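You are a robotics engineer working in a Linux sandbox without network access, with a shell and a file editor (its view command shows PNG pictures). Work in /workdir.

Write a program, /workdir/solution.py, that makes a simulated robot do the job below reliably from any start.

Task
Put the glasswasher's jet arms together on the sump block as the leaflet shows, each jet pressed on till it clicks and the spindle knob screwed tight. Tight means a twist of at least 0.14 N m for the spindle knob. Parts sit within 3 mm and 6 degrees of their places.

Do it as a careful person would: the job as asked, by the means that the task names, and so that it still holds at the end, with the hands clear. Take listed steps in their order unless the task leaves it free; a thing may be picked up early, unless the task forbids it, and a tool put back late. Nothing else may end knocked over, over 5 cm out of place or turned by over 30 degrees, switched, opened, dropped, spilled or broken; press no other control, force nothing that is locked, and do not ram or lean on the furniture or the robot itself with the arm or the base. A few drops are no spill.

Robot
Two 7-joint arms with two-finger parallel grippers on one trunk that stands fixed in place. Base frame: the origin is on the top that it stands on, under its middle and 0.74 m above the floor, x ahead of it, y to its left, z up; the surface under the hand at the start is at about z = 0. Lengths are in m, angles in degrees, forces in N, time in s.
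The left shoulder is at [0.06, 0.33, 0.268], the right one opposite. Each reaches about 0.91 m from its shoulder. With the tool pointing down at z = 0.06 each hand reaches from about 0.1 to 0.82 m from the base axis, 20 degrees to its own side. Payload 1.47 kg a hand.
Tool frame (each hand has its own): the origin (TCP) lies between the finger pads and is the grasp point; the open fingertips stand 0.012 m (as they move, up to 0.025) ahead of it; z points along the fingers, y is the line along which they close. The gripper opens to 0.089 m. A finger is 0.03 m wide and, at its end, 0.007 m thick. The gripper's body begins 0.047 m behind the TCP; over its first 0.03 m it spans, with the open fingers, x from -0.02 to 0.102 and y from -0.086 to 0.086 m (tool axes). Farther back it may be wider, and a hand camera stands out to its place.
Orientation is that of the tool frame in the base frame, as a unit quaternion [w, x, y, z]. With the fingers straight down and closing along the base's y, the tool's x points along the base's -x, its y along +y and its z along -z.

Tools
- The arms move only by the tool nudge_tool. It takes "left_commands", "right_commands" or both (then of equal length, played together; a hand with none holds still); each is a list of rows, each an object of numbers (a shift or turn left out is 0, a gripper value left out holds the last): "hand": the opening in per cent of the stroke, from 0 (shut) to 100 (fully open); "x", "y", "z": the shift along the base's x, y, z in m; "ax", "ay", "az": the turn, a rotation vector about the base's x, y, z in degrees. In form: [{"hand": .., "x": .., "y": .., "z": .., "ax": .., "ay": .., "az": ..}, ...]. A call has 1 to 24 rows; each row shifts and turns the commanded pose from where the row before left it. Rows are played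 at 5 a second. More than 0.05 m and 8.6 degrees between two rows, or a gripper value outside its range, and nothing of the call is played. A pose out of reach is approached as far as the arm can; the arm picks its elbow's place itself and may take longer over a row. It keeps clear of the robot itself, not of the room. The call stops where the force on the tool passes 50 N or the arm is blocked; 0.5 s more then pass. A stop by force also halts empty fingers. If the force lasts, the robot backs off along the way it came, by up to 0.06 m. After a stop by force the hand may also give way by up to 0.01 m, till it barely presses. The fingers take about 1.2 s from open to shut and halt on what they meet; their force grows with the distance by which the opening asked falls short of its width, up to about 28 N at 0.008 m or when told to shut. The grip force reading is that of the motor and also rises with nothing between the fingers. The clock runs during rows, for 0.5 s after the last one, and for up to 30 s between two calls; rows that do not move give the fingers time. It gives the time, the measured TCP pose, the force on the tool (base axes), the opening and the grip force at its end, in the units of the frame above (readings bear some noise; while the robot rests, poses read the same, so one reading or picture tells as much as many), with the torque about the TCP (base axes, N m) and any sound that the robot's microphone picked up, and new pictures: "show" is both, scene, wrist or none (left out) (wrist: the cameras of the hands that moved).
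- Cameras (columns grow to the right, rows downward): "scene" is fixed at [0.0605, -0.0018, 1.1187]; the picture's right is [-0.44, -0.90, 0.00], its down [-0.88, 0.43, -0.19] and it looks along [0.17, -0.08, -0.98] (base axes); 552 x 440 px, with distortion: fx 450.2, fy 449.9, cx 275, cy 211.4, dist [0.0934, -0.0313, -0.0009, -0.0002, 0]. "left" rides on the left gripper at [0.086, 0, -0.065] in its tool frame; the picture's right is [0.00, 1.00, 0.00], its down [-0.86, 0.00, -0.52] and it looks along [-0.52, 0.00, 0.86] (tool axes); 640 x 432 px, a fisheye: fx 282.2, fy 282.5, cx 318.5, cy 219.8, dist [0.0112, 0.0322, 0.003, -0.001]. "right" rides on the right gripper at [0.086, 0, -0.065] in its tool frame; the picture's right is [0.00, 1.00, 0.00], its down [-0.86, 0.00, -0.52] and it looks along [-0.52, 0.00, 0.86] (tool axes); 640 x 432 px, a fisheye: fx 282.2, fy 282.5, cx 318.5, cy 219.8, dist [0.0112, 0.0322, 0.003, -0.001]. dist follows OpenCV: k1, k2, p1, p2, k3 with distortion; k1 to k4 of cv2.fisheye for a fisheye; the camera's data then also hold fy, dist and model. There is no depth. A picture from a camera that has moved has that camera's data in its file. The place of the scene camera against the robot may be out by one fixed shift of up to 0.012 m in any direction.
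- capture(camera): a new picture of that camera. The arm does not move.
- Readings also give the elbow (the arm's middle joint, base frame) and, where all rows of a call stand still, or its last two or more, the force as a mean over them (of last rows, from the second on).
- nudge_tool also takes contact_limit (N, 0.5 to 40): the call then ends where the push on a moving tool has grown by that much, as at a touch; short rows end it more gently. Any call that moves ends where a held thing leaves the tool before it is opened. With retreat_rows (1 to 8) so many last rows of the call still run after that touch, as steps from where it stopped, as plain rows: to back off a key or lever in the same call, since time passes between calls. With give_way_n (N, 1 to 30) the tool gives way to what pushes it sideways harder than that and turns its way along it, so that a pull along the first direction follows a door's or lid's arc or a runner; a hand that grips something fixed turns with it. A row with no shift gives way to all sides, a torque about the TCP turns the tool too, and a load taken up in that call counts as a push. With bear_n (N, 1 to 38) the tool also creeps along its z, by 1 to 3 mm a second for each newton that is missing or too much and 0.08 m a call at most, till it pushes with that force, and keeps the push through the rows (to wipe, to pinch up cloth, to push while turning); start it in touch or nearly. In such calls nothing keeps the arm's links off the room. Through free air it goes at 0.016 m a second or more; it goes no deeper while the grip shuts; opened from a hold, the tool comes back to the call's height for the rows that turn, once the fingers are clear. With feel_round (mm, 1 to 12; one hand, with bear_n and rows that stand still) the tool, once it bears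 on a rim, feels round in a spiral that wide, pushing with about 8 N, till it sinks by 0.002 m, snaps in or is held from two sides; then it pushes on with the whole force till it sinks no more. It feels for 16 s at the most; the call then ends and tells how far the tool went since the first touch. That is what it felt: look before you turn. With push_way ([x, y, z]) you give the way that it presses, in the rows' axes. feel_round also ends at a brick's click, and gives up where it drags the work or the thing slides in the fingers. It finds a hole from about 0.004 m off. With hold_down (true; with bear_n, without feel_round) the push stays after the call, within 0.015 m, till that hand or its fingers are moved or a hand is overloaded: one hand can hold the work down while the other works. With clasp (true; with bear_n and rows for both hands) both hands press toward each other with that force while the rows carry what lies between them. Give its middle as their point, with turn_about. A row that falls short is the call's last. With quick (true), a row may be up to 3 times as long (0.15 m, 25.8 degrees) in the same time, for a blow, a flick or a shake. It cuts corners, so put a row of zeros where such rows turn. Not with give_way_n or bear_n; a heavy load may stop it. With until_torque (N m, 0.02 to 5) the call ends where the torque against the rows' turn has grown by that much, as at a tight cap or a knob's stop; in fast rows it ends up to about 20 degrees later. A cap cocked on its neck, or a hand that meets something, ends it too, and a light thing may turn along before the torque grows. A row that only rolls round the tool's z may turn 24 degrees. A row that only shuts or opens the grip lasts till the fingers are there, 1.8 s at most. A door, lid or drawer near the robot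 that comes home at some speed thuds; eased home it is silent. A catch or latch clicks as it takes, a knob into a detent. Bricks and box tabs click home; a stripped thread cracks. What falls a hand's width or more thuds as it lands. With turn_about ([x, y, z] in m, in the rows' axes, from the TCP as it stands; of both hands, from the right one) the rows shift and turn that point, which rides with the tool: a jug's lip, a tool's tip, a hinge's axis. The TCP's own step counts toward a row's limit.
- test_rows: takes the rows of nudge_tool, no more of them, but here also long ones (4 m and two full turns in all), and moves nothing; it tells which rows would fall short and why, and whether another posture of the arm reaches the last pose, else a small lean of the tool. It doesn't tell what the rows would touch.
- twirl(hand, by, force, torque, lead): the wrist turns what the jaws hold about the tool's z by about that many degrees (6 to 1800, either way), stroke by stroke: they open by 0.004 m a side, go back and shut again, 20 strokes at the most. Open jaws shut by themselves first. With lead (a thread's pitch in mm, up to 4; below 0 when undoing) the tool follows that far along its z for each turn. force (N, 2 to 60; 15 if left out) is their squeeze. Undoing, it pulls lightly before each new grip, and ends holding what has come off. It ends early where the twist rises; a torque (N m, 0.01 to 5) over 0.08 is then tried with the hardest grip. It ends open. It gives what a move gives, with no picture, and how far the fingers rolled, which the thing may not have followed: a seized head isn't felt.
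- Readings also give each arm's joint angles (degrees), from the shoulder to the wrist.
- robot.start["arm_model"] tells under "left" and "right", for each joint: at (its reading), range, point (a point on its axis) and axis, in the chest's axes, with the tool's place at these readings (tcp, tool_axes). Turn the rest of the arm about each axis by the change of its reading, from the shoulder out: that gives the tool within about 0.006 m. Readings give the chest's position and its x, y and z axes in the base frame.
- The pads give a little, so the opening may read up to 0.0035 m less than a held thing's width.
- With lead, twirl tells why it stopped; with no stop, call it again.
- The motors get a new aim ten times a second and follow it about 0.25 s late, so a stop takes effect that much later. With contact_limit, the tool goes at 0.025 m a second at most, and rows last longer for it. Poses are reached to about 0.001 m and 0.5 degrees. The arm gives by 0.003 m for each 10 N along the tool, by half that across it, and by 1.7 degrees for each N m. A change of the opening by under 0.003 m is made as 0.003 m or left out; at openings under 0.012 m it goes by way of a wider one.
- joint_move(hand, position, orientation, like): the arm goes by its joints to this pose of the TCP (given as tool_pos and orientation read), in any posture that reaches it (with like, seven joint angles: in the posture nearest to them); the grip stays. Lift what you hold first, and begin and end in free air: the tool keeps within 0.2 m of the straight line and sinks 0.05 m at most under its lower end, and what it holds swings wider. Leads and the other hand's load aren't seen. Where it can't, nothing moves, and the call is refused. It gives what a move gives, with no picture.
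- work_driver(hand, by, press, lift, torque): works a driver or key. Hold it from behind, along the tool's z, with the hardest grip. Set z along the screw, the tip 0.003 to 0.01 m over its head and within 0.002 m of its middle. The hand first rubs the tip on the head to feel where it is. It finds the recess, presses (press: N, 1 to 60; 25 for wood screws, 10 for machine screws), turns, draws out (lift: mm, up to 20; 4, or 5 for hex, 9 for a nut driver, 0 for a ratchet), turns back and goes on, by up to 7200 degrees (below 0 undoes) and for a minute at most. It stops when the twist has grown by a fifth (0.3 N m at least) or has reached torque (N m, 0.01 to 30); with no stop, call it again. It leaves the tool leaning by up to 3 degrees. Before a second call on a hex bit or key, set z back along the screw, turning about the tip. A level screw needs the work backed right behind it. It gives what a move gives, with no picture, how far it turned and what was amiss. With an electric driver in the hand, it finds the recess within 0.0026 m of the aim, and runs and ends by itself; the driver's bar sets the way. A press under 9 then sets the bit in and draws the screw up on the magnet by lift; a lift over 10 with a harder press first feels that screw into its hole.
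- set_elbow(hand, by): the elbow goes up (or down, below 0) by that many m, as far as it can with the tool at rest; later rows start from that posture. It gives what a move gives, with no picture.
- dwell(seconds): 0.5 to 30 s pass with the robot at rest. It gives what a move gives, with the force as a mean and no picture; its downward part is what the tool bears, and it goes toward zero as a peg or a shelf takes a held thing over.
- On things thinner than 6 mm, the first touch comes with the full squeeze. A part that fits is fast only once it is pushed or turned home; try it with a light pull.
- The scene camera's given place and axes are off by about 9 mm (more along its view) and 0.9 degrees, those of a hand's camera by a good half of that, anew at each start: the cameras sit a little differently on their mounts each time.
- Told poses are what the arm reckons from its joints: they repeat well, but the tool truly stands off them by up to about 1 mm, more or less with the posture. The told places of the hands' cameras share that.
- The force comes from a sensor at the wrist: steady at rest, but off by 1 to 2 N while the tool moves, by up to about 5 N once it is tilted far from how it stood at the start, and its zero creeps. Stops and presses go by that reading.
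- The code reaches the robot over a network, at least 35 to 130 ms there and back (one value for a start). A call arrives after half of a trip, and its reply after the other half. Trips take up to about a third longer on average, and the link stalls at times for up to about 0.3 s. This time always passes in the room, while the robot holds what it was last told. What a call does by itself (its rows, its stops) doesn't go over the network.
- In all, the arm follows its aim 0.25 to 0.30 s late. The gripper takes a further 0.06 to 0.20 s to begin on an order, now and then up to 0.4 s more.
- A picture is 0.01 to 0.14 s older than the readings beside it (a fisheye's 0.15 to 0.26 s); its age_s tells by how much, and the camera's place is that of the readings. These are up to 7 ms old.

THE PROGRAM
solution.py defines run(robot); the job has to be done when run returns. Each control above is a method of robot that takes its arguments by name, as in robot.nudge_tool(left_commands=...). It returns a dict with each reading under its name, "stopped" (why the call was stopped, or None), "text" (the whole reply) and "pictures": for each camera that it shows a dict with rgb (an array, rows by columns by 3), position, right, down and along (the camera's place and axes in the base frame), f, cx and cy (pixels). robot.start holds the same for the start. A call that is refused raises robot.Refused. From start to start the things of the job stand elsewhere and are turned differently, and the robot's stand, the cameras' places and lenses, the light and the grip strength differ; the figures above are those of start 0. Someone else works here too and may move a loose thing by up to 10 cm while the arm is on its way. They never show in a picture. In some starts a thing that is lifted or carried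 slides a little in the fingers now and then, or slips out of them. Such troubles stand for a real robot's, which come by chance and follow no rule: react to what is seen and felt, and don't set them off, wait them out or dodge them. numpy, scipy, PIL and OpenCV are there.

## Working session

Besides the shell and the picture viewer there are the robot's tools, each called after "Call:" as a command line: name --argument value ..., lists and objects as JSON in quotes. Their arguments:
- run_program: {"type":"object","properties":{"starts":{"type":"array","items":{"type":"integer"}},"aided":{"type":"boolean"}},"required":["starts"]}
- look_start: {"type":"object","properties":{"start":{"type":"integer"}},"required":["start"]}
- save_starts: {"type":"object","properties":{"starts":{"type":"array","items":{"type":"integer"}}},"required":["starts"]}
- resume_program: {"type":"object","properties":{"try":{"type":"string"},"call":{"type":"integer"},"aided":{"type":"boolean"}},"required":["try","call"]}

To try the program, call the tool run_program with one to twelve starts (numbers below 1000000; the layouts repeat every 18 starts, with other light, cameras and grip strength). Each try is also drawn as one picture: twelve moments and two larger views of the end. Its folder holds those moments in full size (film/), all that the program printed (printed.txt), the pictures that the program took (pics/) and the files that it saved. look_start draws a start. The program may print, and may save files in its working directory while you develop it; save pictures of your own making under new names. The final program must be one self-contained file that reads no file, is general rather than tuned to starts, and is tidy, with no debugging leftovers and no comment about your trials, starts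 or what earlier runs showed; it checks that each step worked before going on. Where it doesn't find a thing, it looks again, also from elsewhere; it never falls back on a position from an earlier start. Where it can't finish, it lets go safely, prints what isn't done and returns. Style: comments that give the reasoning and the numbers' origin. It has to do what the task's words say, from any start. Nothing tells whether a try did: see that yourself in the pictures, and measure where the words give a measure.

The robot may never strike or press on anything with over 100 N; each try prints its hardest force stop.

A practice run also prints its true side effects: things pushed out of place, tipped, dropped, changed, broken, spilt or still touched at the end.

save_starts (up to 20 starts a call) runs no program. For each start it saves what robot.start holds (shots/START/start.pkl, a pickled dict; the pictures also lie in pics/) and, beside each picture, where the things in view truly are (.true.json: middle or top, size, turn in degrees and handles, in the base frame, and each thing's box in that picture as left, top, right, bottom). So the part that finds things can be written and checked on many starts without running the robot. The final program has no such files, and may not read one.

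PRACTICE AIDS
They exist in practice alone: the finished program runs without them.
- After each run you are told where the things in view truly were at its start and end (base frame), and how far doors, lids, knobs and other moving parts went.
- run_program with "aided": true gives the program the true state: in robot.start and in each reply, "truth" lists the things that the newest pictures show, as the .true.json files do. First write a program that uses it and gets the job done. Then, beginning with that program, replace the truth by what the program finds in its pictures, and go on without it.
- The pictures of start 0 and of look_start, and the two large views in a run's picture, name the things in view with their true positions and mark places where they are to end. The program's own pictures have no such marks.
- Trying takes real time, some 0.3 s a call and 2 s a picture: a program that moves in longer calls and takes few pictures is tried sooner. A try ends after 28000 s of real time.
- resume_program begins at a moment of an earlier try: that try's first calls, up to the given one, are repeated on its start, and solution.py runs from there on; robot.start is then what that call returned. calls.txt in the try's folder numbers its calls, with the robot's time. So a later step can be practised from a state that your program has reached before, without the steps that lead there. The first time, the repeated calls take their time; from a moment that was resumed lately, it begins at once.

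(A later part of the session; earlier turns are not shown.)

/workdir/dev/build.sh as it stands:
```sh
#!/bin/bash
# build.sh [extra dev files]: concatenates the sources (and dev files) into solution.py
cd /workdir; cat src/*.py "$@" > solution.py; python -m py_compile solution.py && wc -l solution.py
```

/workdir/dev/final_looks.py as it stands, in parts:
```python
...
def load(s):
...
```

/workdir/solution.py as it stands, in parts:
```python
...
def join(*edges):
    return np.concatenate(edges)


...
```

View /workdir/runs/082_start157/film.png

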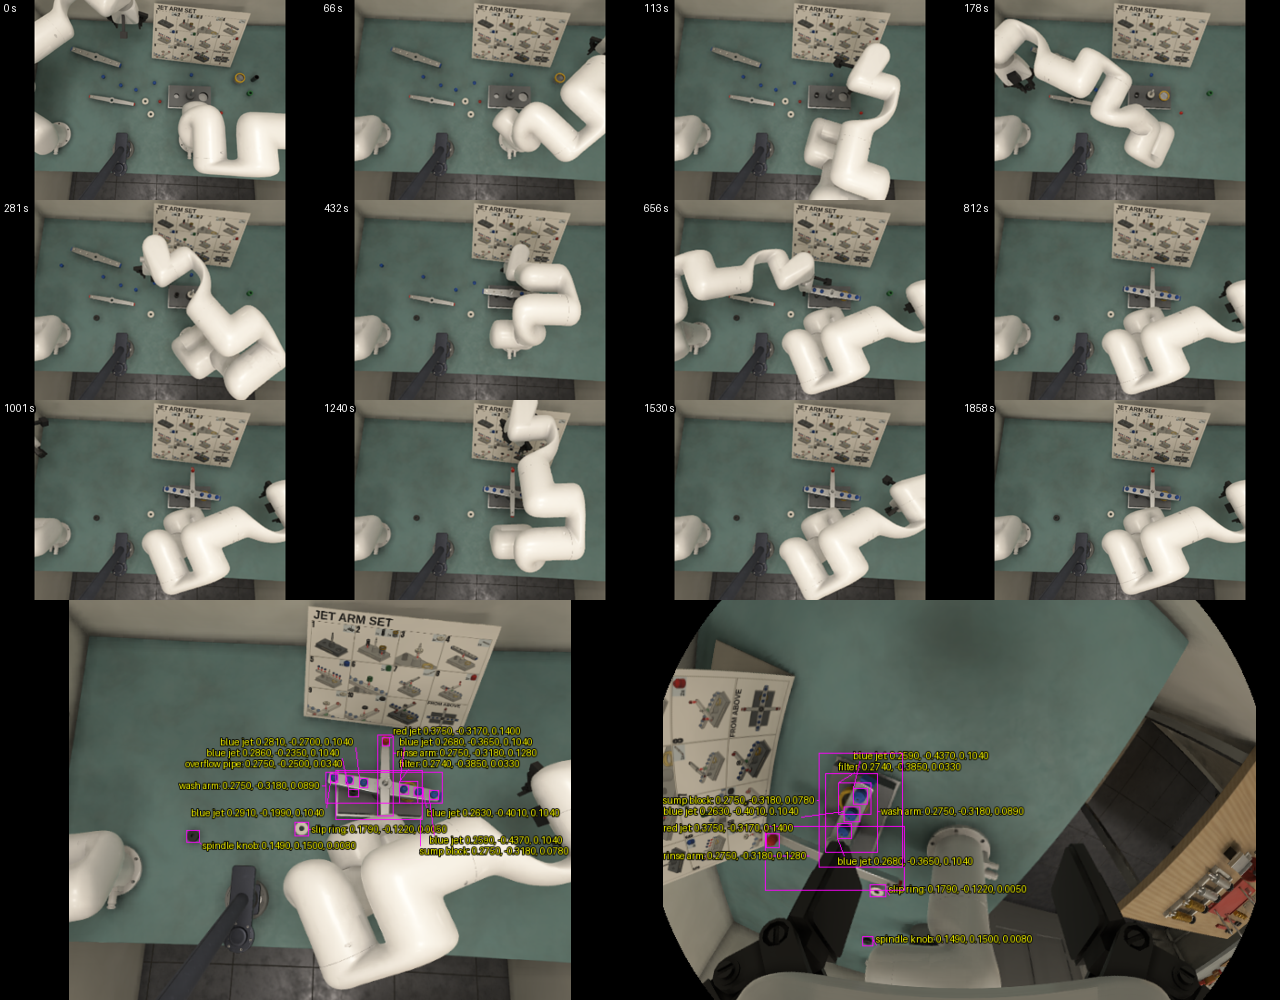

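Call:
run_program --starts '[238,239,240,241,242,243,244,245,246,247]'

```text
start 238: the program ran to its end; ended at 1079 s after 842 calls; force stops 0; side effects: none; picture: runs/083_start238/film.png
truly, at the start (base frame, m): filter middle [0.439, -0.162, 0.025], turned -172.0 degrees; overflow pipe middle [0.3, -0.074, 0.026], turned 4.0 degrees; slip ring middle [0.33, -0.004, 0.005], turned -155.0 degrees; slip ring middle [0.213, 0.005, 0.005], turned -6.0 degrees; wash arm middle [0.439, 0.212, 0.014], turned -90.0 degrees; spacer middle [0.223, -0.407, 0.011], turned 171.0 degrees; rinse arm middle [0.258, 0.288, 0.011], turned 72.0 degrees; blue jet middle [0.379, 0.029, 0.009], turned 64.0 degrees; blue jet middle [0.362, -0.054, 0.009], turned 14.0 degrees; blue jet middle [0.129, -0.116, 0.009], turned -35.0 degrees; blue jet middle [0.35, 0.149, 0.009], turned -4.0 degrees; blue jet middle [0.412, -0.083, 0.009], turned -15.0 degrees; blue jet middle [0.207, -0.248, 0.009], turned -121.0 degrees; red jet middle [0.206, -0.475, 0.009], turned 67.0 degrees; red jet middle [0.361, -0.521, 0.009], turned 160.0 degrees; spindle knob middle [0.162, -0.26, 0.008], turned -105.0 degrees
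truly, at the end (base frame, m): filter middle [0.325, -0.285, 0.033], turned -132.0 degrees; overflow pipe middle [0.326, -0.15, 0.034], turned -129.0 degrees; slip ring middle [0.325, -0.217, 0.136], turned -66.0 degrees; wash arm middle [0.325, -0.218, 0.089], turned -90.0 degrees; spacer middle [0.325, -0.218, 0.106], turned -149.0 degrees; rinse arm middle [0.325, -0.218, 0.128], turned 0.0 degrees; blue jet middle [0.325, -0.266, 0.104], turned 108.0 degrees; blue jet middle [0.326, -0.302, 0.104], turned 85.0 degrees; blue jet middle [0.326, -0.338, 0.104], turned 164.0 degrees; blue jet middle [0.324, -0.134, 0.104], turned -64.0 degrees; blue jet middle [0.325, -0.17, 0.104], turned 35.0 degrees; blue jet middle [0.324, -0.098, 0.104], turned 90.0 degrees; red jet middle [0.225, -0.217, 0.14], turned 106.0 degrees; red jet middle [0.425, -0.218, 0.14], turned -169.0 degrees; spindle knob middle [0.325, -0.218, 0.149], turned -121.0 degrees
Trouble: the wash arm has slid in the fingers.
The jet arms are put together.

start 239: the program ran to its end; ended at 1115 s after 833 calls; force stops 0; side effects: none; picture: runs/083_start239/film.png
truly, at the start (base frame, m): filter middle [0.175, -0.205, 0.025], turned -1.0 degrees; overflow pipe middle [0.339, -0.383, 0.026], turned -179.0 degrees; slip ring middle [0.297, 0.041, 0.005], turned -166.0 degrees; slip ring middle [0.108, 0.117, 0.005], turned -111.0 degrees; wash arm middle [0.399, 0.268, 0.014], turned -91.0 degrees; spacer middle [0.426, -0.265, 0.011], turned -7.0 degrees; rinse arm middle [0.307, 0.306, 0.011], turned -73.0 degrees; blue jet middle [0.147, -0.026, 0.009], turned 56.0 degrees; blue jet middle [0.49, 0.27, 0.009], turned -147.0 degrees; blue jet middle [0.234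, -0.146, 0.009], turned 88.0 degrees; blue jet middle [0.423, -0.098, 0.009], turned 2.0 degrees; blue jet middle [0.2, -0.087, 0.009], turned -116.0 degrees; blue jet middle [0.359, 0.073, 0.009], turned 170.0 degrees; red jet middle [0.49, -0.454, 0.009], turned -46.0 degrees; red jet middle [0.121, -0.165, 0.009], turned -107.0 degrees; spindle knob middle [0.194, -0.404, 0.008], turned -95.0 degrees
truly, at the end (base frame, m): filter middle [0.326, -0.236, 0.033], turned -135.0 degrees; overflow pipe middle [0.326, -0.1, 0.034], turned 132.0 degrees; slip ring middle [0.324, -0.168, 0.136], turned -161.0 degrees; wash arm middle [0.325, -0.168, 0.089], turned -90.0 degrees; spacer middle [0.325, -0.168, 0.106], turned 20.0 degrees; rinse arm middle [0.325, -0.168, 0.128], turned 0.0 degrees; blue jet middle [0.326, -0.12, 0.104], turned 77.0 degrees; blue jet middle [0.326, -0.084, 0.104], turned 133.0 degrees; blue jet middle [0.326, -0.048, 0.104], turned 178.0 degrees; blue jet middle [0.325, -0.216, 0.104], turned 72.0 degrees; blue jet middle [0.325, -0.288, 0.104], turned -86.0 degrees; blue jet middle [0.325, -0.252, 0.104], turned -151.0 degrees; red jet middle [0.425, -0.169, 0.14], turned -27.0 degrees; red jet middle [0.225, -0.167, 0.14], turned 179.0 degrees; spindle knob middle [0.325, -0.168, 0.149], turned -31.0 degrees
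Trouble: the fingers did not close on the slip ring as they should.
The jet arms are put together.

start 240: the program ran to its end; ended at 1591 s after 1269 calls; force stops 0; side effects: none; picture: runs/083_start240/film.png
truly, at the start (base frame, m): filter middle [0.53, -0.538, 0.025], turned -137.0 degrees; overflow pipe middle [0.217, -0.581, 0.026], turned -107.0 degrees; slip ring middle [0.277, 0.034, 0.005], turned 43.0 degrees; slip ring middle [0.212, 0.154, 0.005], turned 19.0 degrees; wash arm middle [0.42, 0.312, 0.014], turned 79.0 degrees; spacer middle [0.303, -0.378, 0.011], turned 36.0 degrees; rinse arm middle [0.336, 0.248, 0.011], turned -91.0 degrees; blue jet middle [0.443, -0.188, 0.009], turned -161.0 degrees; blue jet middle [0.45, 0.056, 0.009], turned -10.0 degrees; blue jet middle [0.229, -0.027, 0.009], turned -7.0 degrees; blue jet middle [0.174, -0.07, 0.009], turned -142.0 degrees; blue jet middle [0.442, -0.059, 0.009], turned 135.0 degrees; blue jet middle [0.159, 0.065, 0.009], turned 164.0 degrees; red jet middle [0.431, -0.348, 0.009], turned -77.0 degrees; red jet middle [0.125, -0.266, 0.009], turned -145.0 degrees; spindle knob middle [0.522, -0.438, 0.008], turned 125.0 degrees
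truly, at the end (base frame, m): filter middle [0.324, -0.286, 0.033], turned -57.0 degrees; overflow pipe middle [0.326, -0.149, 0.034], turned -107.0 degrees; slip ring middle [0.325, -0.217, 0.136], turned -35.0 degrees; wash arm middle [0.325, -0.218, 0.089], turned -90.0 degrees; spacer middle [0.325, -0.218, 0.106], turned 179.0 degrees; rinse arm middle [0.324, -0.218, 0.128], turned 0.0 degrees; blue jet middle [0.325, -0.098, 0.104], turned 11.0 degrees; blue jet middle [0.325, -0.338, 0.104], turned -140.0 degrees; blue jet middle [0.325, -0.17, 0.104], turned 22.0 degrees; blue jet middle [0.325, -0.134, 0.104], turned -105.0 degrees; blue jet middle [0.325, -0.266, 0.104], turned -173.0 degrees; blue jet middle [0.325, -0.302, 0.104], turned 173.0 degrees; red jet middle [0.224, -0.217, 0.14], turned -77.0 degrees; red jet middle [0.424, -0.218, 0.14], turned 80.0 degrees; spindle knob middle [0.325, -0.218, 0.149], turned 160.0 degrees
Trouble: the blue jet has come off its nipple.
Trouble: the blue jet does not go over its nipple.
Trouble: the wash arm is not where it was.
Trouble: the blue jet does not go over its nipple.
The jet arms are put together.

start 241: the program ran to its end; ended at 1209 s after 889 calls; force stops 0; side effects: none; picture: runs/083_start241/film.png
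truly, at the start (base frame, m): filter middle [0.352, -0.478, 0.025], turned -101.0 degrees; overflow pipe middle [0.18, -0.236, 0.026], turned -118.0 degrees; slip ring middle [0.495, 0.308, 0.005], turned 54.0 degrees; slip ring middle [0.122, -0.137, 0.005], turned -172.0 degrees; wash arm middle [0.409, 0.28, 0.014], turned -82.0 degrees; spacer middle [0.379, -0.353, 0.011], turned 44.0 degrees; rinse arm middle [0.314, 0.28, 0.011], turned -83.0 degrees; blue jet middle [0.11, 0.125, 0.009], turned 131.0 degrees; blue jet middle [0.172, 0.121, 0.009], turned 129.0 degrees; blue jet middle [0.214, -0.023, 0.009], turned 75.0 degrees; blue jet middle [0.089, -0.046, 0.009], turned -125.0 degrees; blue jet middle [0.265, -0.014, 0.009], turned 66.0 degrees; blue jet middle [0.38, 0.072, 0.009], turned 155.0 degrees; red jet middle [0.188, -0.088, 0.009], turned 41.0 degrees; red jet middle [0.422, -0.209, 0.009], turned -31.0 degrees; spindle knob middle [0.444, -0.281, 0.008], turned 3.0 degrees
truly, at the end (base frame, m): filter middle [0.325, -0.236, 0.033], turned -14.0 degrees; overflow pipe middle [0.324, -0.101, 0.034], turned -78.0 degrees; slip ring middle [0.324, -0.169, 0.136], turned 165.0 degrees; wash arm middle [0.324, -0.169, 0.089], turned -90.0 degrees; spacer middle [0.324, -0.168, 0.106], turned 78.0 degrees; rinse arm middle [0.324, -0.169, 0.128], turned -1.0 degrees; blue jet middle [0.325, -0.253, 0.104], turned 161.0 degrees; blue jet middle [0.324, -0.049, 0.104], turned -36.0 degrees; blue jet middle [0.324, -0.121, 0.104], turned 101.0 degrees; blue jet middle [0.325, -0.289, 0.104], turned -6.0 degrees; blue jet middle [0.325, -0.217, 0.104], turned -23.0 degrees; blue jet middle [0.324, -0.085, 0.104], turned 107.0 degrees; red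 jet middle [0.224, -0.168, 0.14], turned -20.0 degrees; red jet middle [0.424, -0.17, 0.14], turned -64.0 degrees; spindle knob middle [0.324, -0.168, 0.149], turned 49.0 degrees
Trouble: the blue jet is not where it was.
Trouble: the blue jet is no longer between the fingers.
The jet arms are put together.

start 242: the program ran to its end; ended at 1152 s after 915 calls; force stops 0; side effects: none; picture: runs/083_start242/film.png
truly, at the start (base frame, m): filter middle [0.39, -0.383, 0.025], turned 60.0 degrees; overflow pipe middle [0.304, -0.361, 0.026], turned -154.0 degrees; slip ring middle [0.259, 0.234, 0.005], turned 123.0 degrees; slip ring middle [0.355, 0.115, 0.005], turned 8.0 degrees; wash arm middle [0.559, 0.322, 0.014], turned 28.0 degrees; spacer middle [0.117, -0.407, 0.011], turned 76.0 degrees; rinse arm middle [0.352, 0.289, 0.011], turned -90.0 degrees; blue jet middle [0.182, -0.321, 0.009], turned -144.0 degrees; blue jet middle [0.183, -0.133, 0.009], turned 40.0 degrees; blue jet middle [0.041, -0.079, 0.009], turned -115.0 degrees; blue jet middle [0.427, -0.118, 0.009], turned -81.0 degrees; blue jet middle [0.284, 0.345, 0.009], turned 106.0 degrees; blue jet middle [0.344, -0.007, 0.009], turned -152.0 degrees; red jet middle [0.289, -0.413, 0.009], turned 94.0 degrees; red jet middle [0.318, -0.317, 0.009], turned 24.0 degrees; spindle knob middle [0.286, -0.488, 0.008], turned 26.0 degrees
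truly, at the end (base frame, m): filter middle [0.325, -0.235, 0.033], turned 130.0 degrees; overflow pipe middle [0.326, -0.1, 0.034], turned 156.0 degrees; slip ring middle [0.324, -0.168, 0.136], turned 64.0 degrees; wash arm middle [0.325, -0.168, 0.089], turned -90.0 degrees; spacer middle [0.325, -0.168, 0.106], turned 119.0 degrees; rinse arm middle [0.324, -0.168, 0.128], turned -1.0 degrees; blue jet middle [0.325, -0.252, 0.104], turned 154.0 degrees; blue jet middle [0.325, -0.084, 0.104], turned -41.0 degrees; blue jet middle [0.325, -0.048, 0.104], turned -4.0 degrees; blue jet middle [0.325, -0.12, 0.104], turned -41.0 degrees; blue jet middle [0.325, -0.288, 0.104], turned 157.0 degrees; blue jet middle [0.325, -0.216, 0.104], turned -127.0 degrees; red jet middle [0.224, -0.167, 0.14], turned 115.0 degrees; red jet middle [0.424, -0.169, 0.14], turned -25.0 degrees; spindle knob middle [0.325, -0.167, 0.149], turned 91.0 degrees
Trouble: the fingers did not close on the blue jet as they should.
Trouble: the spacer has slid in the fingers.
The jet arms are put together.

start 243: the program ran to its end; ended at 954 s after 770 calls; force stops 0; side effects: none; picture: runs/083_start243/film.png
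truly, at the start (base frame, m): filter middle [0.115, -0.121, 0.025], turned -20.0 degrees; overflow pipe middle [0.45, -0.294, 0.026], turned -34.0 degrees; slip ring middle [0.236, 0.33, 0.005], turned 90.0 degrees; slip ring middle [0.579, 0.12, 0.005], turned 122.0 degrees; wash arm middle [0.405, 0.267, 0.014], turned -90.0 degrees; spacer middle [0.349, -0.463, 0.011], turned 75.0 degrees; rinse arm middle [0.328, 0.246, 0.011], turned -79.0 degrees; blue jet middle [0.46, -0.129, 0.009], turned 2.0 degrees; blue jet middle [0.471, -0.18, 0.009], turned 110.0 degrees; blue jet middle [0.229, 0.091, 0.009], turned -160.0 degrees; blue jet middle [0.461, 0.326, 0.009], turned 19.0 degrees; blue jet middle [0.296, 0.01, 0.009], turned 63.0 degrees; blue jet middle [0.202, -0.145, 0.009], turned -146.0 degrees; red jet middle [0.187, -0.425, 0.009], turned 179.0 degrees; red jet middle [0.279, -0.333, 0.009], turned 157.0 degrees; spindle knob middle [0.285, -0.409, 0.008], turned -100.0 degrees
truly, at the end (base frame, m): filter middle [0.326, -0.235, 0.033], turned -151.0 degrees; overflow pipe middle [0.326, -0.099, 0.034], turned -103.0 degrees; slip ring middle [0.324, -0.168, 0.136], turned 11.0 degrees; wash arm middle [0.325, -0.168, 0.089], turned -90.0 degrees; spacer middle [0.325, -0.168, 0.106], turned 135.0 degrees; rinse arm middle [0.324, -0.168, 0.128], turned 0.0 degrees; blue jet middle [0.325, -0.216, 0.104], turned 52.0 degrees; blue jet middle [0.325, -0.288, 0.104], turned 152.0 degrees; blue jet middle [0.325, -0.252, 0.104], turned -141.0 degrees; blue jet middle [0.325, -0.084, 0.104], turned -70.0 degrees; blue jet middle [0.325, -0.12, 0.104], turned 62.0 degrees; blue jet middle [0.325, -0.048, 0.104], turned -168.0 degrees; red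 jet middle [0.224, -0.169, 0.14], turned -140.0 degrees; red jet middle [0.424, -0.167, 0.14], turned -122.0 degrees; spindle knob middle [0.325, -0.168, 0.149], turned -42.0 degrees
Trouble: the wash arm is no longer between the fingers.
The jet arms are put together.

start 244: the program ran to its end; ended at 1492 s after 1107 calls; force stops 0; side effects: none; picture: runs/083_start244/film.png
truly, at the start (base frame, m): filter middle [0.246, -0.439, 0.025], turned -92.0 degrees; overflow pipe middle [0.387, -0.375, 0.026], turned -2.0 degrees; slip ring middle [0.132, 0.019, 0.005], turned -93.0 degrees; slip ring middle [0.11, 0.222, 0.005], turned 21.0 degrees; wash arm middle [0.414, 0.336, 0.014], turned -86.0 degrees; spacer middle [0.18, -0.561, 0.011], turned -82.0 degrees; rinse arm middle [0.226, 0.294, 0.011], turned -92.0 degrees; blue jet middle [0.32, 0.031, 0.009], turned 112.0 degrees; blue jet middle [0.346, 0.155, 0.009], turned -26.0 degrees; blue jet middle [0.327, -0.242, 0.009], turned -24.0 degrees; blue jet middle [0.22, 0.021, 0.009], turned 86.0 degrees; blue jet middle [0.061, -0.167, 0.009], turned 66.0 degrees; blue jet middle [0.352, -0.062, 0.009], turned 5.0 degrees; red jet middle [0.115, -0.125, 0.009], turned -140.0 degrees; red jet middle [0.233, -0.516, 0.009], turned 107.0 degrees; spindle knob middle [0.169, -0.444, 0.008], turned 127.0 degrees
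truly, at the end (base frame, m): filter middle [0.226, -0.235, 0.033], turned -102.0 degrees; overflow pipe middle [0.226, -0.1, 0.034], turned -51.0 degrees; slip ring middle [0.225, -0.167, 0.136], turned 22.0 degrees; wash arm middle [0.225, -0.168, 0.089], turned -89.0 degrees; spacer middle [0.225, -0.167, 0.106], turned 20.0 degrees; rinse arm middle [0.225, -0.168, 0.128], turned 180.0 degrees; blue jet middle [0.226, -0.216, 0.104], turned -27.0 degrees; blue jet middle [0.224, -0.084, 0.104], turned -30.0 degrees; blue jet middle [0.223, -0.048, 0.104], turned 34.0 degrees; blue jet middle [0.227, -0.288, 0.104], turned 75.0 degrees; blue jet middle [0.224, -0.12, 0.104], turned 23.0 degrees; blue jet middle [0.227, -0.252, 0.104], turned 42.0 degrees; red jet middle [0.325, -0.168, 0.14], turned 54.0 degrees; red jet middle [0.125, -0.168, 0.14], turned 156.0 degrees; spindle knob middle [0.225, -0.167, 0.149], turned -153.0 degrees
Trouble: the fingers met something beside the wash arm.
Trouble: the blue jet cannot be brought to its seat.
Trouble: the blue jet has slid in the fingers.
Trouble: the left hand was held up on its way.
Trouble: the slip ring has slid in the fingers.
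The jet arms are put together.

start 245: the program ran to its end; ended at 1662 s after 1284 calls; force stops 0; side effects: sa blue4 on the floor; picture: runs/083_start245/film.png
truly, at the start (base frame, m): filter middle [0.33, -0.358, 0.025], turned -146.0 degrees; overflow pipe middle [0.204, -0.067, 0.026], turned 55.0 degrees; slip ring middle [0.279, 0.08, 0.005], turned 136.0 degrees; slip ring middle [0.46, 0.351, 0.005], turned -114.0 degrees; wash arm middle [0.394, 0.273, 0.014], turned -89.0 degrees; spacer middle [0.154, -0.388, 0.011], turned 96.0 degrees; rinse arm middle [0.335, 0.257, 0.011], turned -90.0 degrees; blue jet middle [0.383, 0.007, 0.009], turned 0.0 degrees; blue jet middle [0.523, 0.147, 0.009], turned -172.0 degrees; blue jet middle [0.237, -0.317, 0.009], turned -1.0 degrees; blue jet middle [0.169, 0.302, 0.009], turned -99.0 degrees; blue jet middle [0.167, -0.223, 0.009], turned 48.0 degrees; blue jet middle [0.182, 0.218, 0.009], turned 64.0 degrees; red jet middle [0.275, -0.569, 0.009], turned -152.0 degrees; red jet middle [0.346, -0.429, 0.009], turned 0.0 degrees; spindle knob middle [0.291, -0.479, 0.008], turned 47.0 degrees
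truly, at the end (base frame, m): filter middle [0.324, -0.235, 0.033], turned -87.0 degrees; overflow pipe middle [0.326, -0.1, 0.034], turned -65.0 degrees; slip ring middle [0.46, 0.351, 0.005], turned -114.0 degrees; wash arm middle [0.325, -0.167, 0.089], turned -91.0 degrees; spacer middle [0.154, -0.388, 0.011], turned 96.0 degrees; rinse arm middle [0.335, 0.257, 0.011], turned -90.0 degrees; blue jet middle [0.324, -0.215, 0.104], turned 9.0 degrees; blue jet middle [0.323, -0.251, 0.104], turned 117.0 degrees; blue jet middle [0.326, -0.119, 0.104], turned -58.0 degrees; blue jet middle [0.323, -0.287, 0.104], turned -168.0 degrees; blue jet middle [0.327, -0.083, 0.104], turned 153.0 degrees; red jet middle [0.275, -0.569, 0.009], turned -152.0 degrees; red jet middle [0.346, -0.429, 0.009], turned 0.0 degrees; spindle knob middle [0.291, -0.479, 0.008], turned 47.0 degrees
Trouble: the filter has slid in the fingers.
Trouble: the slip ring has slid in the fingers.
Trouble: the blue jet is no longer between the fingers.
Trouble: no blue jet is to be seen.
Trouble: no blue jet is to be seen.
Trouble: no blue jet is to be seen.
Trouble: no blue jet is to be seen.
Trouble: no blue jet is to be seen.
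Trouble: no blue jet is to be seen.
Trouble: no blue jet is to be seen.
Trouble: no blue jet is to be seen.
Trouble: no blue jet is to be seen.
Not done: fit the blue jet, fit the spacer, fit the rinse arm, fit the red jet, fit the red jet, fit the slip ring, fit the spindle knob, square the wash arm, square the rinse arm.

start 246: the program ran to its end; ended at 990 s after 746 calls; force stops 0; side effects: none; picture: runs/083_start246/film.png
truly, at the start (base frame, m): filter middle [0.378, -0.339, 0.025], turned -173.0 degrees; overflow pipe middle [0.23, -0.439, 0.026], turned -180.0 degrees; slip ring middle [0.163, 0.138, 0.005], turned 97.0 degrees; slip ring middle [0.244, 0.124, 0.005], turned -125.0 degrees; wash arm middle [0.397, 0.236, 0.014], turned -87.0 degrees; spacer middle [0.433, -0.45, 0.011], turned -131.0 degrees; rinse arm middle [0.32, 0.302, 0.011], turned -84.0 degrees; blue jet middle [0.205, -0.112, 0.009], turned -106.0 degrees; blue jet middle [0.149, -0.026, 0.009], turned 178.0 degrees; blue jet middle [0.408, -0.014, 0.009], turned 162.0 degrees; blue jet middle [0.209, 0.027, 0.009], turned 19.0 degrees; blue jet middle [0.459, 0.384, 0.009], turned 113.0 degrees; blue jet middle [0.437, -0.205, 0.009], turned 0.0 degrees; red jet middle [0.157, -0.135, 0.009], turned -60.0 degrees; red jet middle [0.236, -0.172, 0.009], turned -47.0 degrees; spindle knob middle [0.156, -0.277, 0.008], turned 70.0 degrees
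truly, at the end (base frame, m): filter middle [0.326, -0.235, 0.033], turned -114.0 degrees; overflow pipe middle [0.325, -0.1, 0.034], turned -110.0 degrees; slip ring middle [0.325, -0.167, 0.136], turned 29.0 degrees; wash arm middle [0.325, -0.168, 0.089], turned -90.0 degrees; spacer middle [0.325, -0.167, 0.106], turned -82.0 degrees; rinse arm middle [0.325, -0.167, 0.128], turned 0.0 degrees; blue jet middle [0.326, -0.048, 0.104], turned -126.0 degrees; blue jet middle [0.325, -0.288, 0.104], turned -162.0 degrees; blue jet middle [0.325, -0.216, 0.104], turned -148.0 degrees; blue jet middle [0.325, -0.252, 0.104], turned 40.0 degrees; blue jet middle [0.325, -0.084, 0.104], turned 14.0 degrees; blue jet middle [0.325, -0.12, 0.104], turned 117.0 degrees; red jet middle [0.225, -0.167, 0.14], turned 160.0 degrees; red jet middle [0.425, -0.168, 0.14], turned 17.0 degrees; spindle knob middle [0.325, -0.167, 0.149], turned 54.0 degrees
The jet arms are put together.

start 247: the program ran to its end; ended at 919 s after 705 calls; force stops 0; side effects: none; picture: runs/083_start247/film.png
truly, at the start (base frame, m): filter middle [0.376, -0.566, 0.025], turned -16.0 degrees; overflow pipe middle [0.381, -0.645, 0.026], turned -24.0 degrees; slip ring middle [0.179, -0.122, 0.005], turned -157.0 degrees; slip ring middle [0.245, -0.091, 0.005], turned 36.0 degrees; wash arm middle [0.473, 0.183, 0.014], turned 73.0 degrees; spacer middle [0.307, -0.623, 0.011], turned -100.0 degrees; rinse arm middle [0.243, 0.081, 0.011], turned 82.0 degrees; blue jet middle [0.304, -0.038, 0.009], turned 171.0 degrees; blue jet middle [0.346, -0.134, 0.009], turned 53.0 degrees; blue jet middle [0.397, -0.327, 0.009], turned -149.0 degrees; blue jet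 middle [0.154, -0.296, 0.009], turned 111.0 degrees; blue jet middle [0.368, 0.137, 0.009], turned 161.0 degrees; blue jet middle [0.326, 0.042, 0.009], turned 134.0 degrees; red jet middle [0.247, -0.166, 0.009], turned 141.0 degrees; red jet middle [0.2, -0.479, 0.009], turned -100.0 degrees; spindle knob middle [0.103, -0.455, 0.008], turned -95.0 degrees
truly, at the end (base frame, m): filter middle [0.274, -0.386, 0.033], turned 84.0 degrees; overflow pipe middle [0.276, -0.25, 0.034], turned -45.0 degrees; slip ring middle [0.274, -0.318, 0.136], turned 143.0 degrees; wash arm middle [0.275, -0.318, 0.089], turned 90.0 degrees; spacer middle [0.275, -0.317, 0.106], turned -61.0 degrees; rinse arm middle [0.275, -0.317, 0.128], turned 1.0 degrees; blue jet middle [0.275, -0.27, 0.104], turned -149.0 degrees; blue jet middle [0.275, -0.234, 0.104], turned 111.0 degrees; blue jet middle [0.275, -0.366, 0.104], turned 121.0 degrees; blue jet middle [0.276, -0.198, 0.104], turned -104.0 degrees; blue jet middle [0.274, -0.438, 0.104], turned 10.0 degrees; blue jet middle [0.274, -0.402, 0.104], turned -6.0 degrees; red jet middle [0.375, -0.316, 0.14], turned 123.0 degrees; spindle knob middle [0.275, -0.317, 0.149], turned -75.0 degrees; sump block middle [0.275, -0.317, 0.078], turned -90.0 degrees
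The jet arms are put together.
```

```bash
cd /workdir; cmp solution.py dev/final_v7.py && echo same; python3 - <<'EOF'
import cv2,numpy as np,json,glob,os
r='runs/083_start247/'
names=sorted(os.path.basename(f)[:-4] for f in glob.glob(r+'pics/*.png'))[-2:]
ims=[]
for n in names:
    im=cv2.imread(r+'pics/'+n+'.png'); cv2.putText(im,'247 '+n,(10,25),0,0.8,(0,255,255),2); ims.append(im)
cv2.imwrite('view/s247.png',np.hstack(ims))
# 245: find the last pick before the run of surveys
calls=[l.split() for l in open('runs/083_start245/calls.txt')]
caps=[c for c in calls if c[3]=='capture']
pics=sorted(os.path.basename(f)[:-5] for f in glob.glob('runs/083_start245/pics/*.json') if not os.path.basename(f).startswith('000'))
pics.sort(key=lambda n:int(n.split('_')[0]))
low=[(c,n,json.load(open(f'runs/083_start245/pics/{n}.json'))['position']) for c,n in zip(caps,pics)]
last=[x for x in low if x[2][2]<0.3][-1]; print(last)
k=int(last[0][0]); print(' ; '.join(' '.join(c) for c in calls[k-1:k+14]))
EOF
```

```text
same
(['598', '694.1', 's', 'capture'], '646_left', [0.2786, -0.1818, 0.1385])
598 694.1 s capture ; 599 694.4 s test_rows ; 600 695.4 s nudge_tool ; 601 696.8 s nudge_tool ; 602 698.0 s nudge_tool ; 603 698.1 s test_rows ; 604 700.5 s nudge_tool ; 605 701.3 s joint_move ; 606 706.6 s joint_move ; 607 708.6 s nudge_tool ; 608 709.4 s nudge_tool ; 609 709.5 s capture ; 610 713.6 s joint_move ; 611 714.4 s nudge_tool ; 612 715.1 s nudge_tool
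```

View /workdir/view/s247.png

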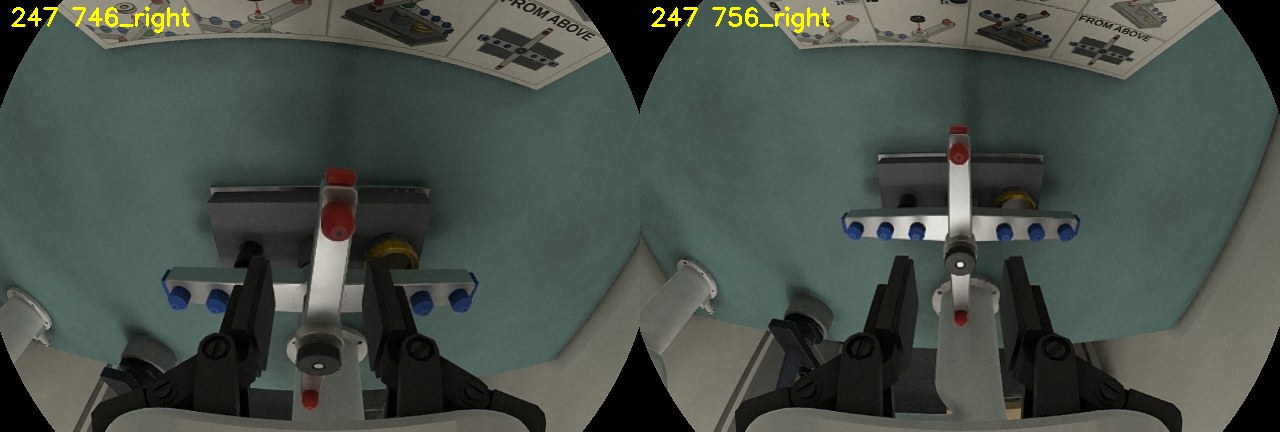

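```bash
cd /workdir; cat > solution.py <<'EOF'
def run(robot):
    r = robot.start
    print("STOPPED:", r["stopped"], "| heard:", r.get("heard"))
    print([r["left_" + k] for k in ("tool_pos", "contact_force", "width", "grasp_force")])
EOF
```

```text
(no output)
```

Call:
resume_program --try "083_start245" --call 604

```text
start 245: the program ran to its end; ended at 701 s after 0 calls; force stops 0; side effects: sa blue4 on the floor; picture: runs/084_start245/film.png
truly, at the start (base frame, m): filter middle [0.33, -0.358, 0.025], turned -146.0 degrees; overflow pipe middle [0.204, -0.067, 0.026], turned 55.0 degrees; slip ring middle [0.279, 0.08, 0.005], turned 136.0 degrees; slip ring middle [0.46, 0.351, 0.005], turned -114.0 degrees; wash arm middle [0.394, 0.273, 0.014], turned -89.0 degrees; spacer middle [0.154, -0.388, 0.011], turned 96.0 degrees; rinse arm middle [0.335, 0.257, 0.011], turned -90.0 degrees; blue jet middle [0.383, 0.007, 0.009], turned 0.0 degrees; blue jet middle [0.523, 0.147, 0.009], turned -172.0 degrees; blue jet middle [0.237, -0.317, 0.009], turned -1.0 degrees; blue jet middle [0.169, 0.302, 0.009], turned -99.0 degrees; blue jet middle [0.167, -0.223, 0.009], turned 48.0 degrees; blue jet middle [0.182, 0.218, 0.009], turned 64.0 degrees; red jet middle [0.275, -0.569, 0.009], turned -152.0 degrees; red jet middle [0.346, -0.429, 0.009], turned 0.0 degrees; spindle knob middle [0.291, -0.479, 0.008], turned 47.0 degrees
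truly, at the end (base frame, m): filter middle [0.324, -0.235, 0.033], turned -87.0 degrees; overflow pipe middle [0.326, -0.1, 0.034], turned -65.0 degrees; slip ring middle [0.325, -0.168, 0.071], turned 101.0 degrees; slip ring middle [0.46, 0.351, 0.005], turned -114.0 degrees; wash arm middle [0.325, -0.167, 0.089], turned -91.0 degrees; spacer middle [0.154, -0.388, 0.011], turned 96.0 degrees; rinse arm middle [0.335, 0.257, 0.011], turned -90.0 degrees; blue jet middle [0.324, -0.215, 0.104], turned 9.0 degrees; blue jet middle [0.323, -0.251, 0.104], turned 117.0 degrees; blue jet middle [0.326, -0.119, 0.104], turned -58.0 degrees; blue jet middle [0.323, -0.287, 0.104], turned -168.0 degrees; blue jet middle [0.035, -0.243, 0.022], turned 99.0 degrees; blue jet middle [0.327, -0.083, 0.104], turned 153.0 degrees; red jet middle [0.275, -0.569, 0.009], turned -152.0 degrees; red jet middle [0.346, -0.429, 0.009], turned 0.0 degrees; spindle knob middle [0.291, -0.479, 0.008], turned 47.0 degrees
STOPPED: stopped in row 7 (left hand): the held thing left the tool; the commanded pose is now the measured one | heard: thud
[[0.2325, -0.1992, 0.2899], [-0.6, -0.5, -0.1], 0.0, 16.6]
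```

Call:
resume_program --try "083_start245" --call 605

```text
start 245: the program ran to its end; ended at 706 s after 0 calls; force stops 0; side effects: sa blue4 is still touched; picture: runs/085_start245/film.png
truly, at the start (base frame, m): filter middle [0.33, -0.358, 0.025], turned -146.0 degrees; overflow pipe middle [0.204, -0.067, 0.026], turned 55.0 degrees; slip ring middle [0.279, 0.08, 0.005], turned 136.0 degrees; slip ring middle [0.46, 0.351, 0.005], turned -114.0 degrees; wash arm middle [0.394, 0.273, 0.014], turned -89.0 degrees; spacer middle [0.154, -0.388, 0.011], turned 96.0 degrees; rinse arm middle [0.335, 0.257, 0.011], turned -90.0 degrees; blue jet middle [0.383, 0.007, 0.009], turned 0.0 degrees; blue jet middle [0.523, 0.147, 0.009], turned -172.0 degrees; blue jet middle [0.237, -0.317, 0.009], turned -1.0 degrees; blue jet middle [0.169, 0.302, 0.009], turned -99.0 degrees; blue jet middle [0.167, -0.223, 0.009], turned 48.0 degrees; blue jet middle [0.182, 0.218, 0.009], turned 64.0 degrees; red jet middle [0.275, -0.569, 0.009], turned -152.0 degrees; red jet middle [0.346, -0.429, 0.009], turned 0.0 degrees; spindle knob middle [0.291, -0.479, 0.008], turned 47.0 degrees
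truly, at the end (base frame, m): filter middle [0.324, -0.235, 0.033], turned -87.0 degrees; overflow pipe middle [0.326, -0.1, 0.034], turned -65.0 degrees; slip ring middle [0.46, 0.351, 0.005], turned -114.0 degrees; wash arm middle [0.325, -0.167, 0.089], turned -91.0 degrees; spacer middle [0.154, -0.388, 0.011], turned 96.0 degrees; rinse arm middle [0.335, 0.257, 0.011], turned -90.0 degrees; blue jet middle [0.324, -0.215, 0.104], turned 9.0 degrees; blue jet middle [0.323, -0.251, 0.104], turned 117.0 degrees; blue jet middle [0.326, -0.119, 0.104], turned -58.0 degrees; blue jet middle [0.323, -0.287, 0.104], turned -168.0 degrees; blue jet middle [0.351, 0.245, 0.257], turned -63.0 degrees; blue jet middle [0.327, -0.083, 0.104], turned 153.0 degrees; red jet middle [0.275, -0.569, 0.009], turned -152.0 degrees; red jet middle [0.346, -0.429, 0.009], turned 0.0 degrees; spindle knob middle [0.291, -0.479, 0.008], turned 47.0 degrees
STOPPED: None | heard: None
[[0.3504, 0.2498, 0.2804], [-0.4, -0.2, 0.1], 0.0175, 27.8]
```

```bash
cd /workdir; dev/build.sh; cmp solution.py dev/final_v7.py && cmp solution.py runs/083_start247/solution.py && echo "restored: same as the tried version"
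```

```text
2427 solution.py
restored: same as the tried version
```

```bash
cd /workdir; python3 -m py_compile solution.py && echo compiles; for d in runs/083_*; do cmp -s solution.py $d/solution.py || echo "differs $d"; done; grep -nE "truth|pickle|imwrite|imread|[^_.a-z]open\(|time\.sleep" solution.py; grep -niE "#.*(trial|earlier run|start [0-9]|layout|debug|todo)" solution.py; grep -n "^import\|^from" solution.py; grep -n "print(" solution.py; cat runs/083_*/printed.txt | sort | uniq -c | sort -rn
```

```text
compiles
1:import copy
2:import math
3:from dataclasses import dataclass
4:from itertools import chain, product
6:import cv2
7:import numpy as np
8:from scipy.optimize import least_squares
9:from scipy.spatial.transform import Rotation
2405:                print(f"Trouble: {trouble}.")
2413:            print(f"Trouble: {trouble}.")
2423:        print(f"Not done: {left}." if tasks else "The jet arms are put together.")
      9 Trouble: no blue jet is to be seen.
      9 The jet arms are put together.
      2 Trouble: the slip ring has slid in the fingers.
      2 Trouble: the blue jet is no longer between the fingers.
      2 Trouble: the blue jet does not go over its nipple.
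      1 Trouble: the wash arm is not where it was.
      1 Trouble: the wash arm is no longer between the fingers.
      1 Trouble: the wash arm has slid in the fingers.
      1 Trouble: the spacer has slid in the fingers.
      1 Trouble: the left hand was held up on its way.
      1 Trouble: the fingers met something beside the wash arm.
      1 Trouble: the fingers did not close on the slip ring as they should.
      1 Trouble: the fingers did not close on the blue jet as they should.
      1 Trouble: the filter has slid in the fingers.
      1 Trouble: the blue jet is not where it was.
      1 Trouble: the blue jet has slid in the fingers.
      1 Trouble: the blue jet has come off its nipple.
      1 Trouble: the blue jet cannot be brought to its seat.
      1 Not done: fit the blue jet, fit the spacer, fit the rinse arm, fit the red jet, fit the red jet, fit the slip ring, fit the spindle knob, square the wash arm, square the rinse arm.
```

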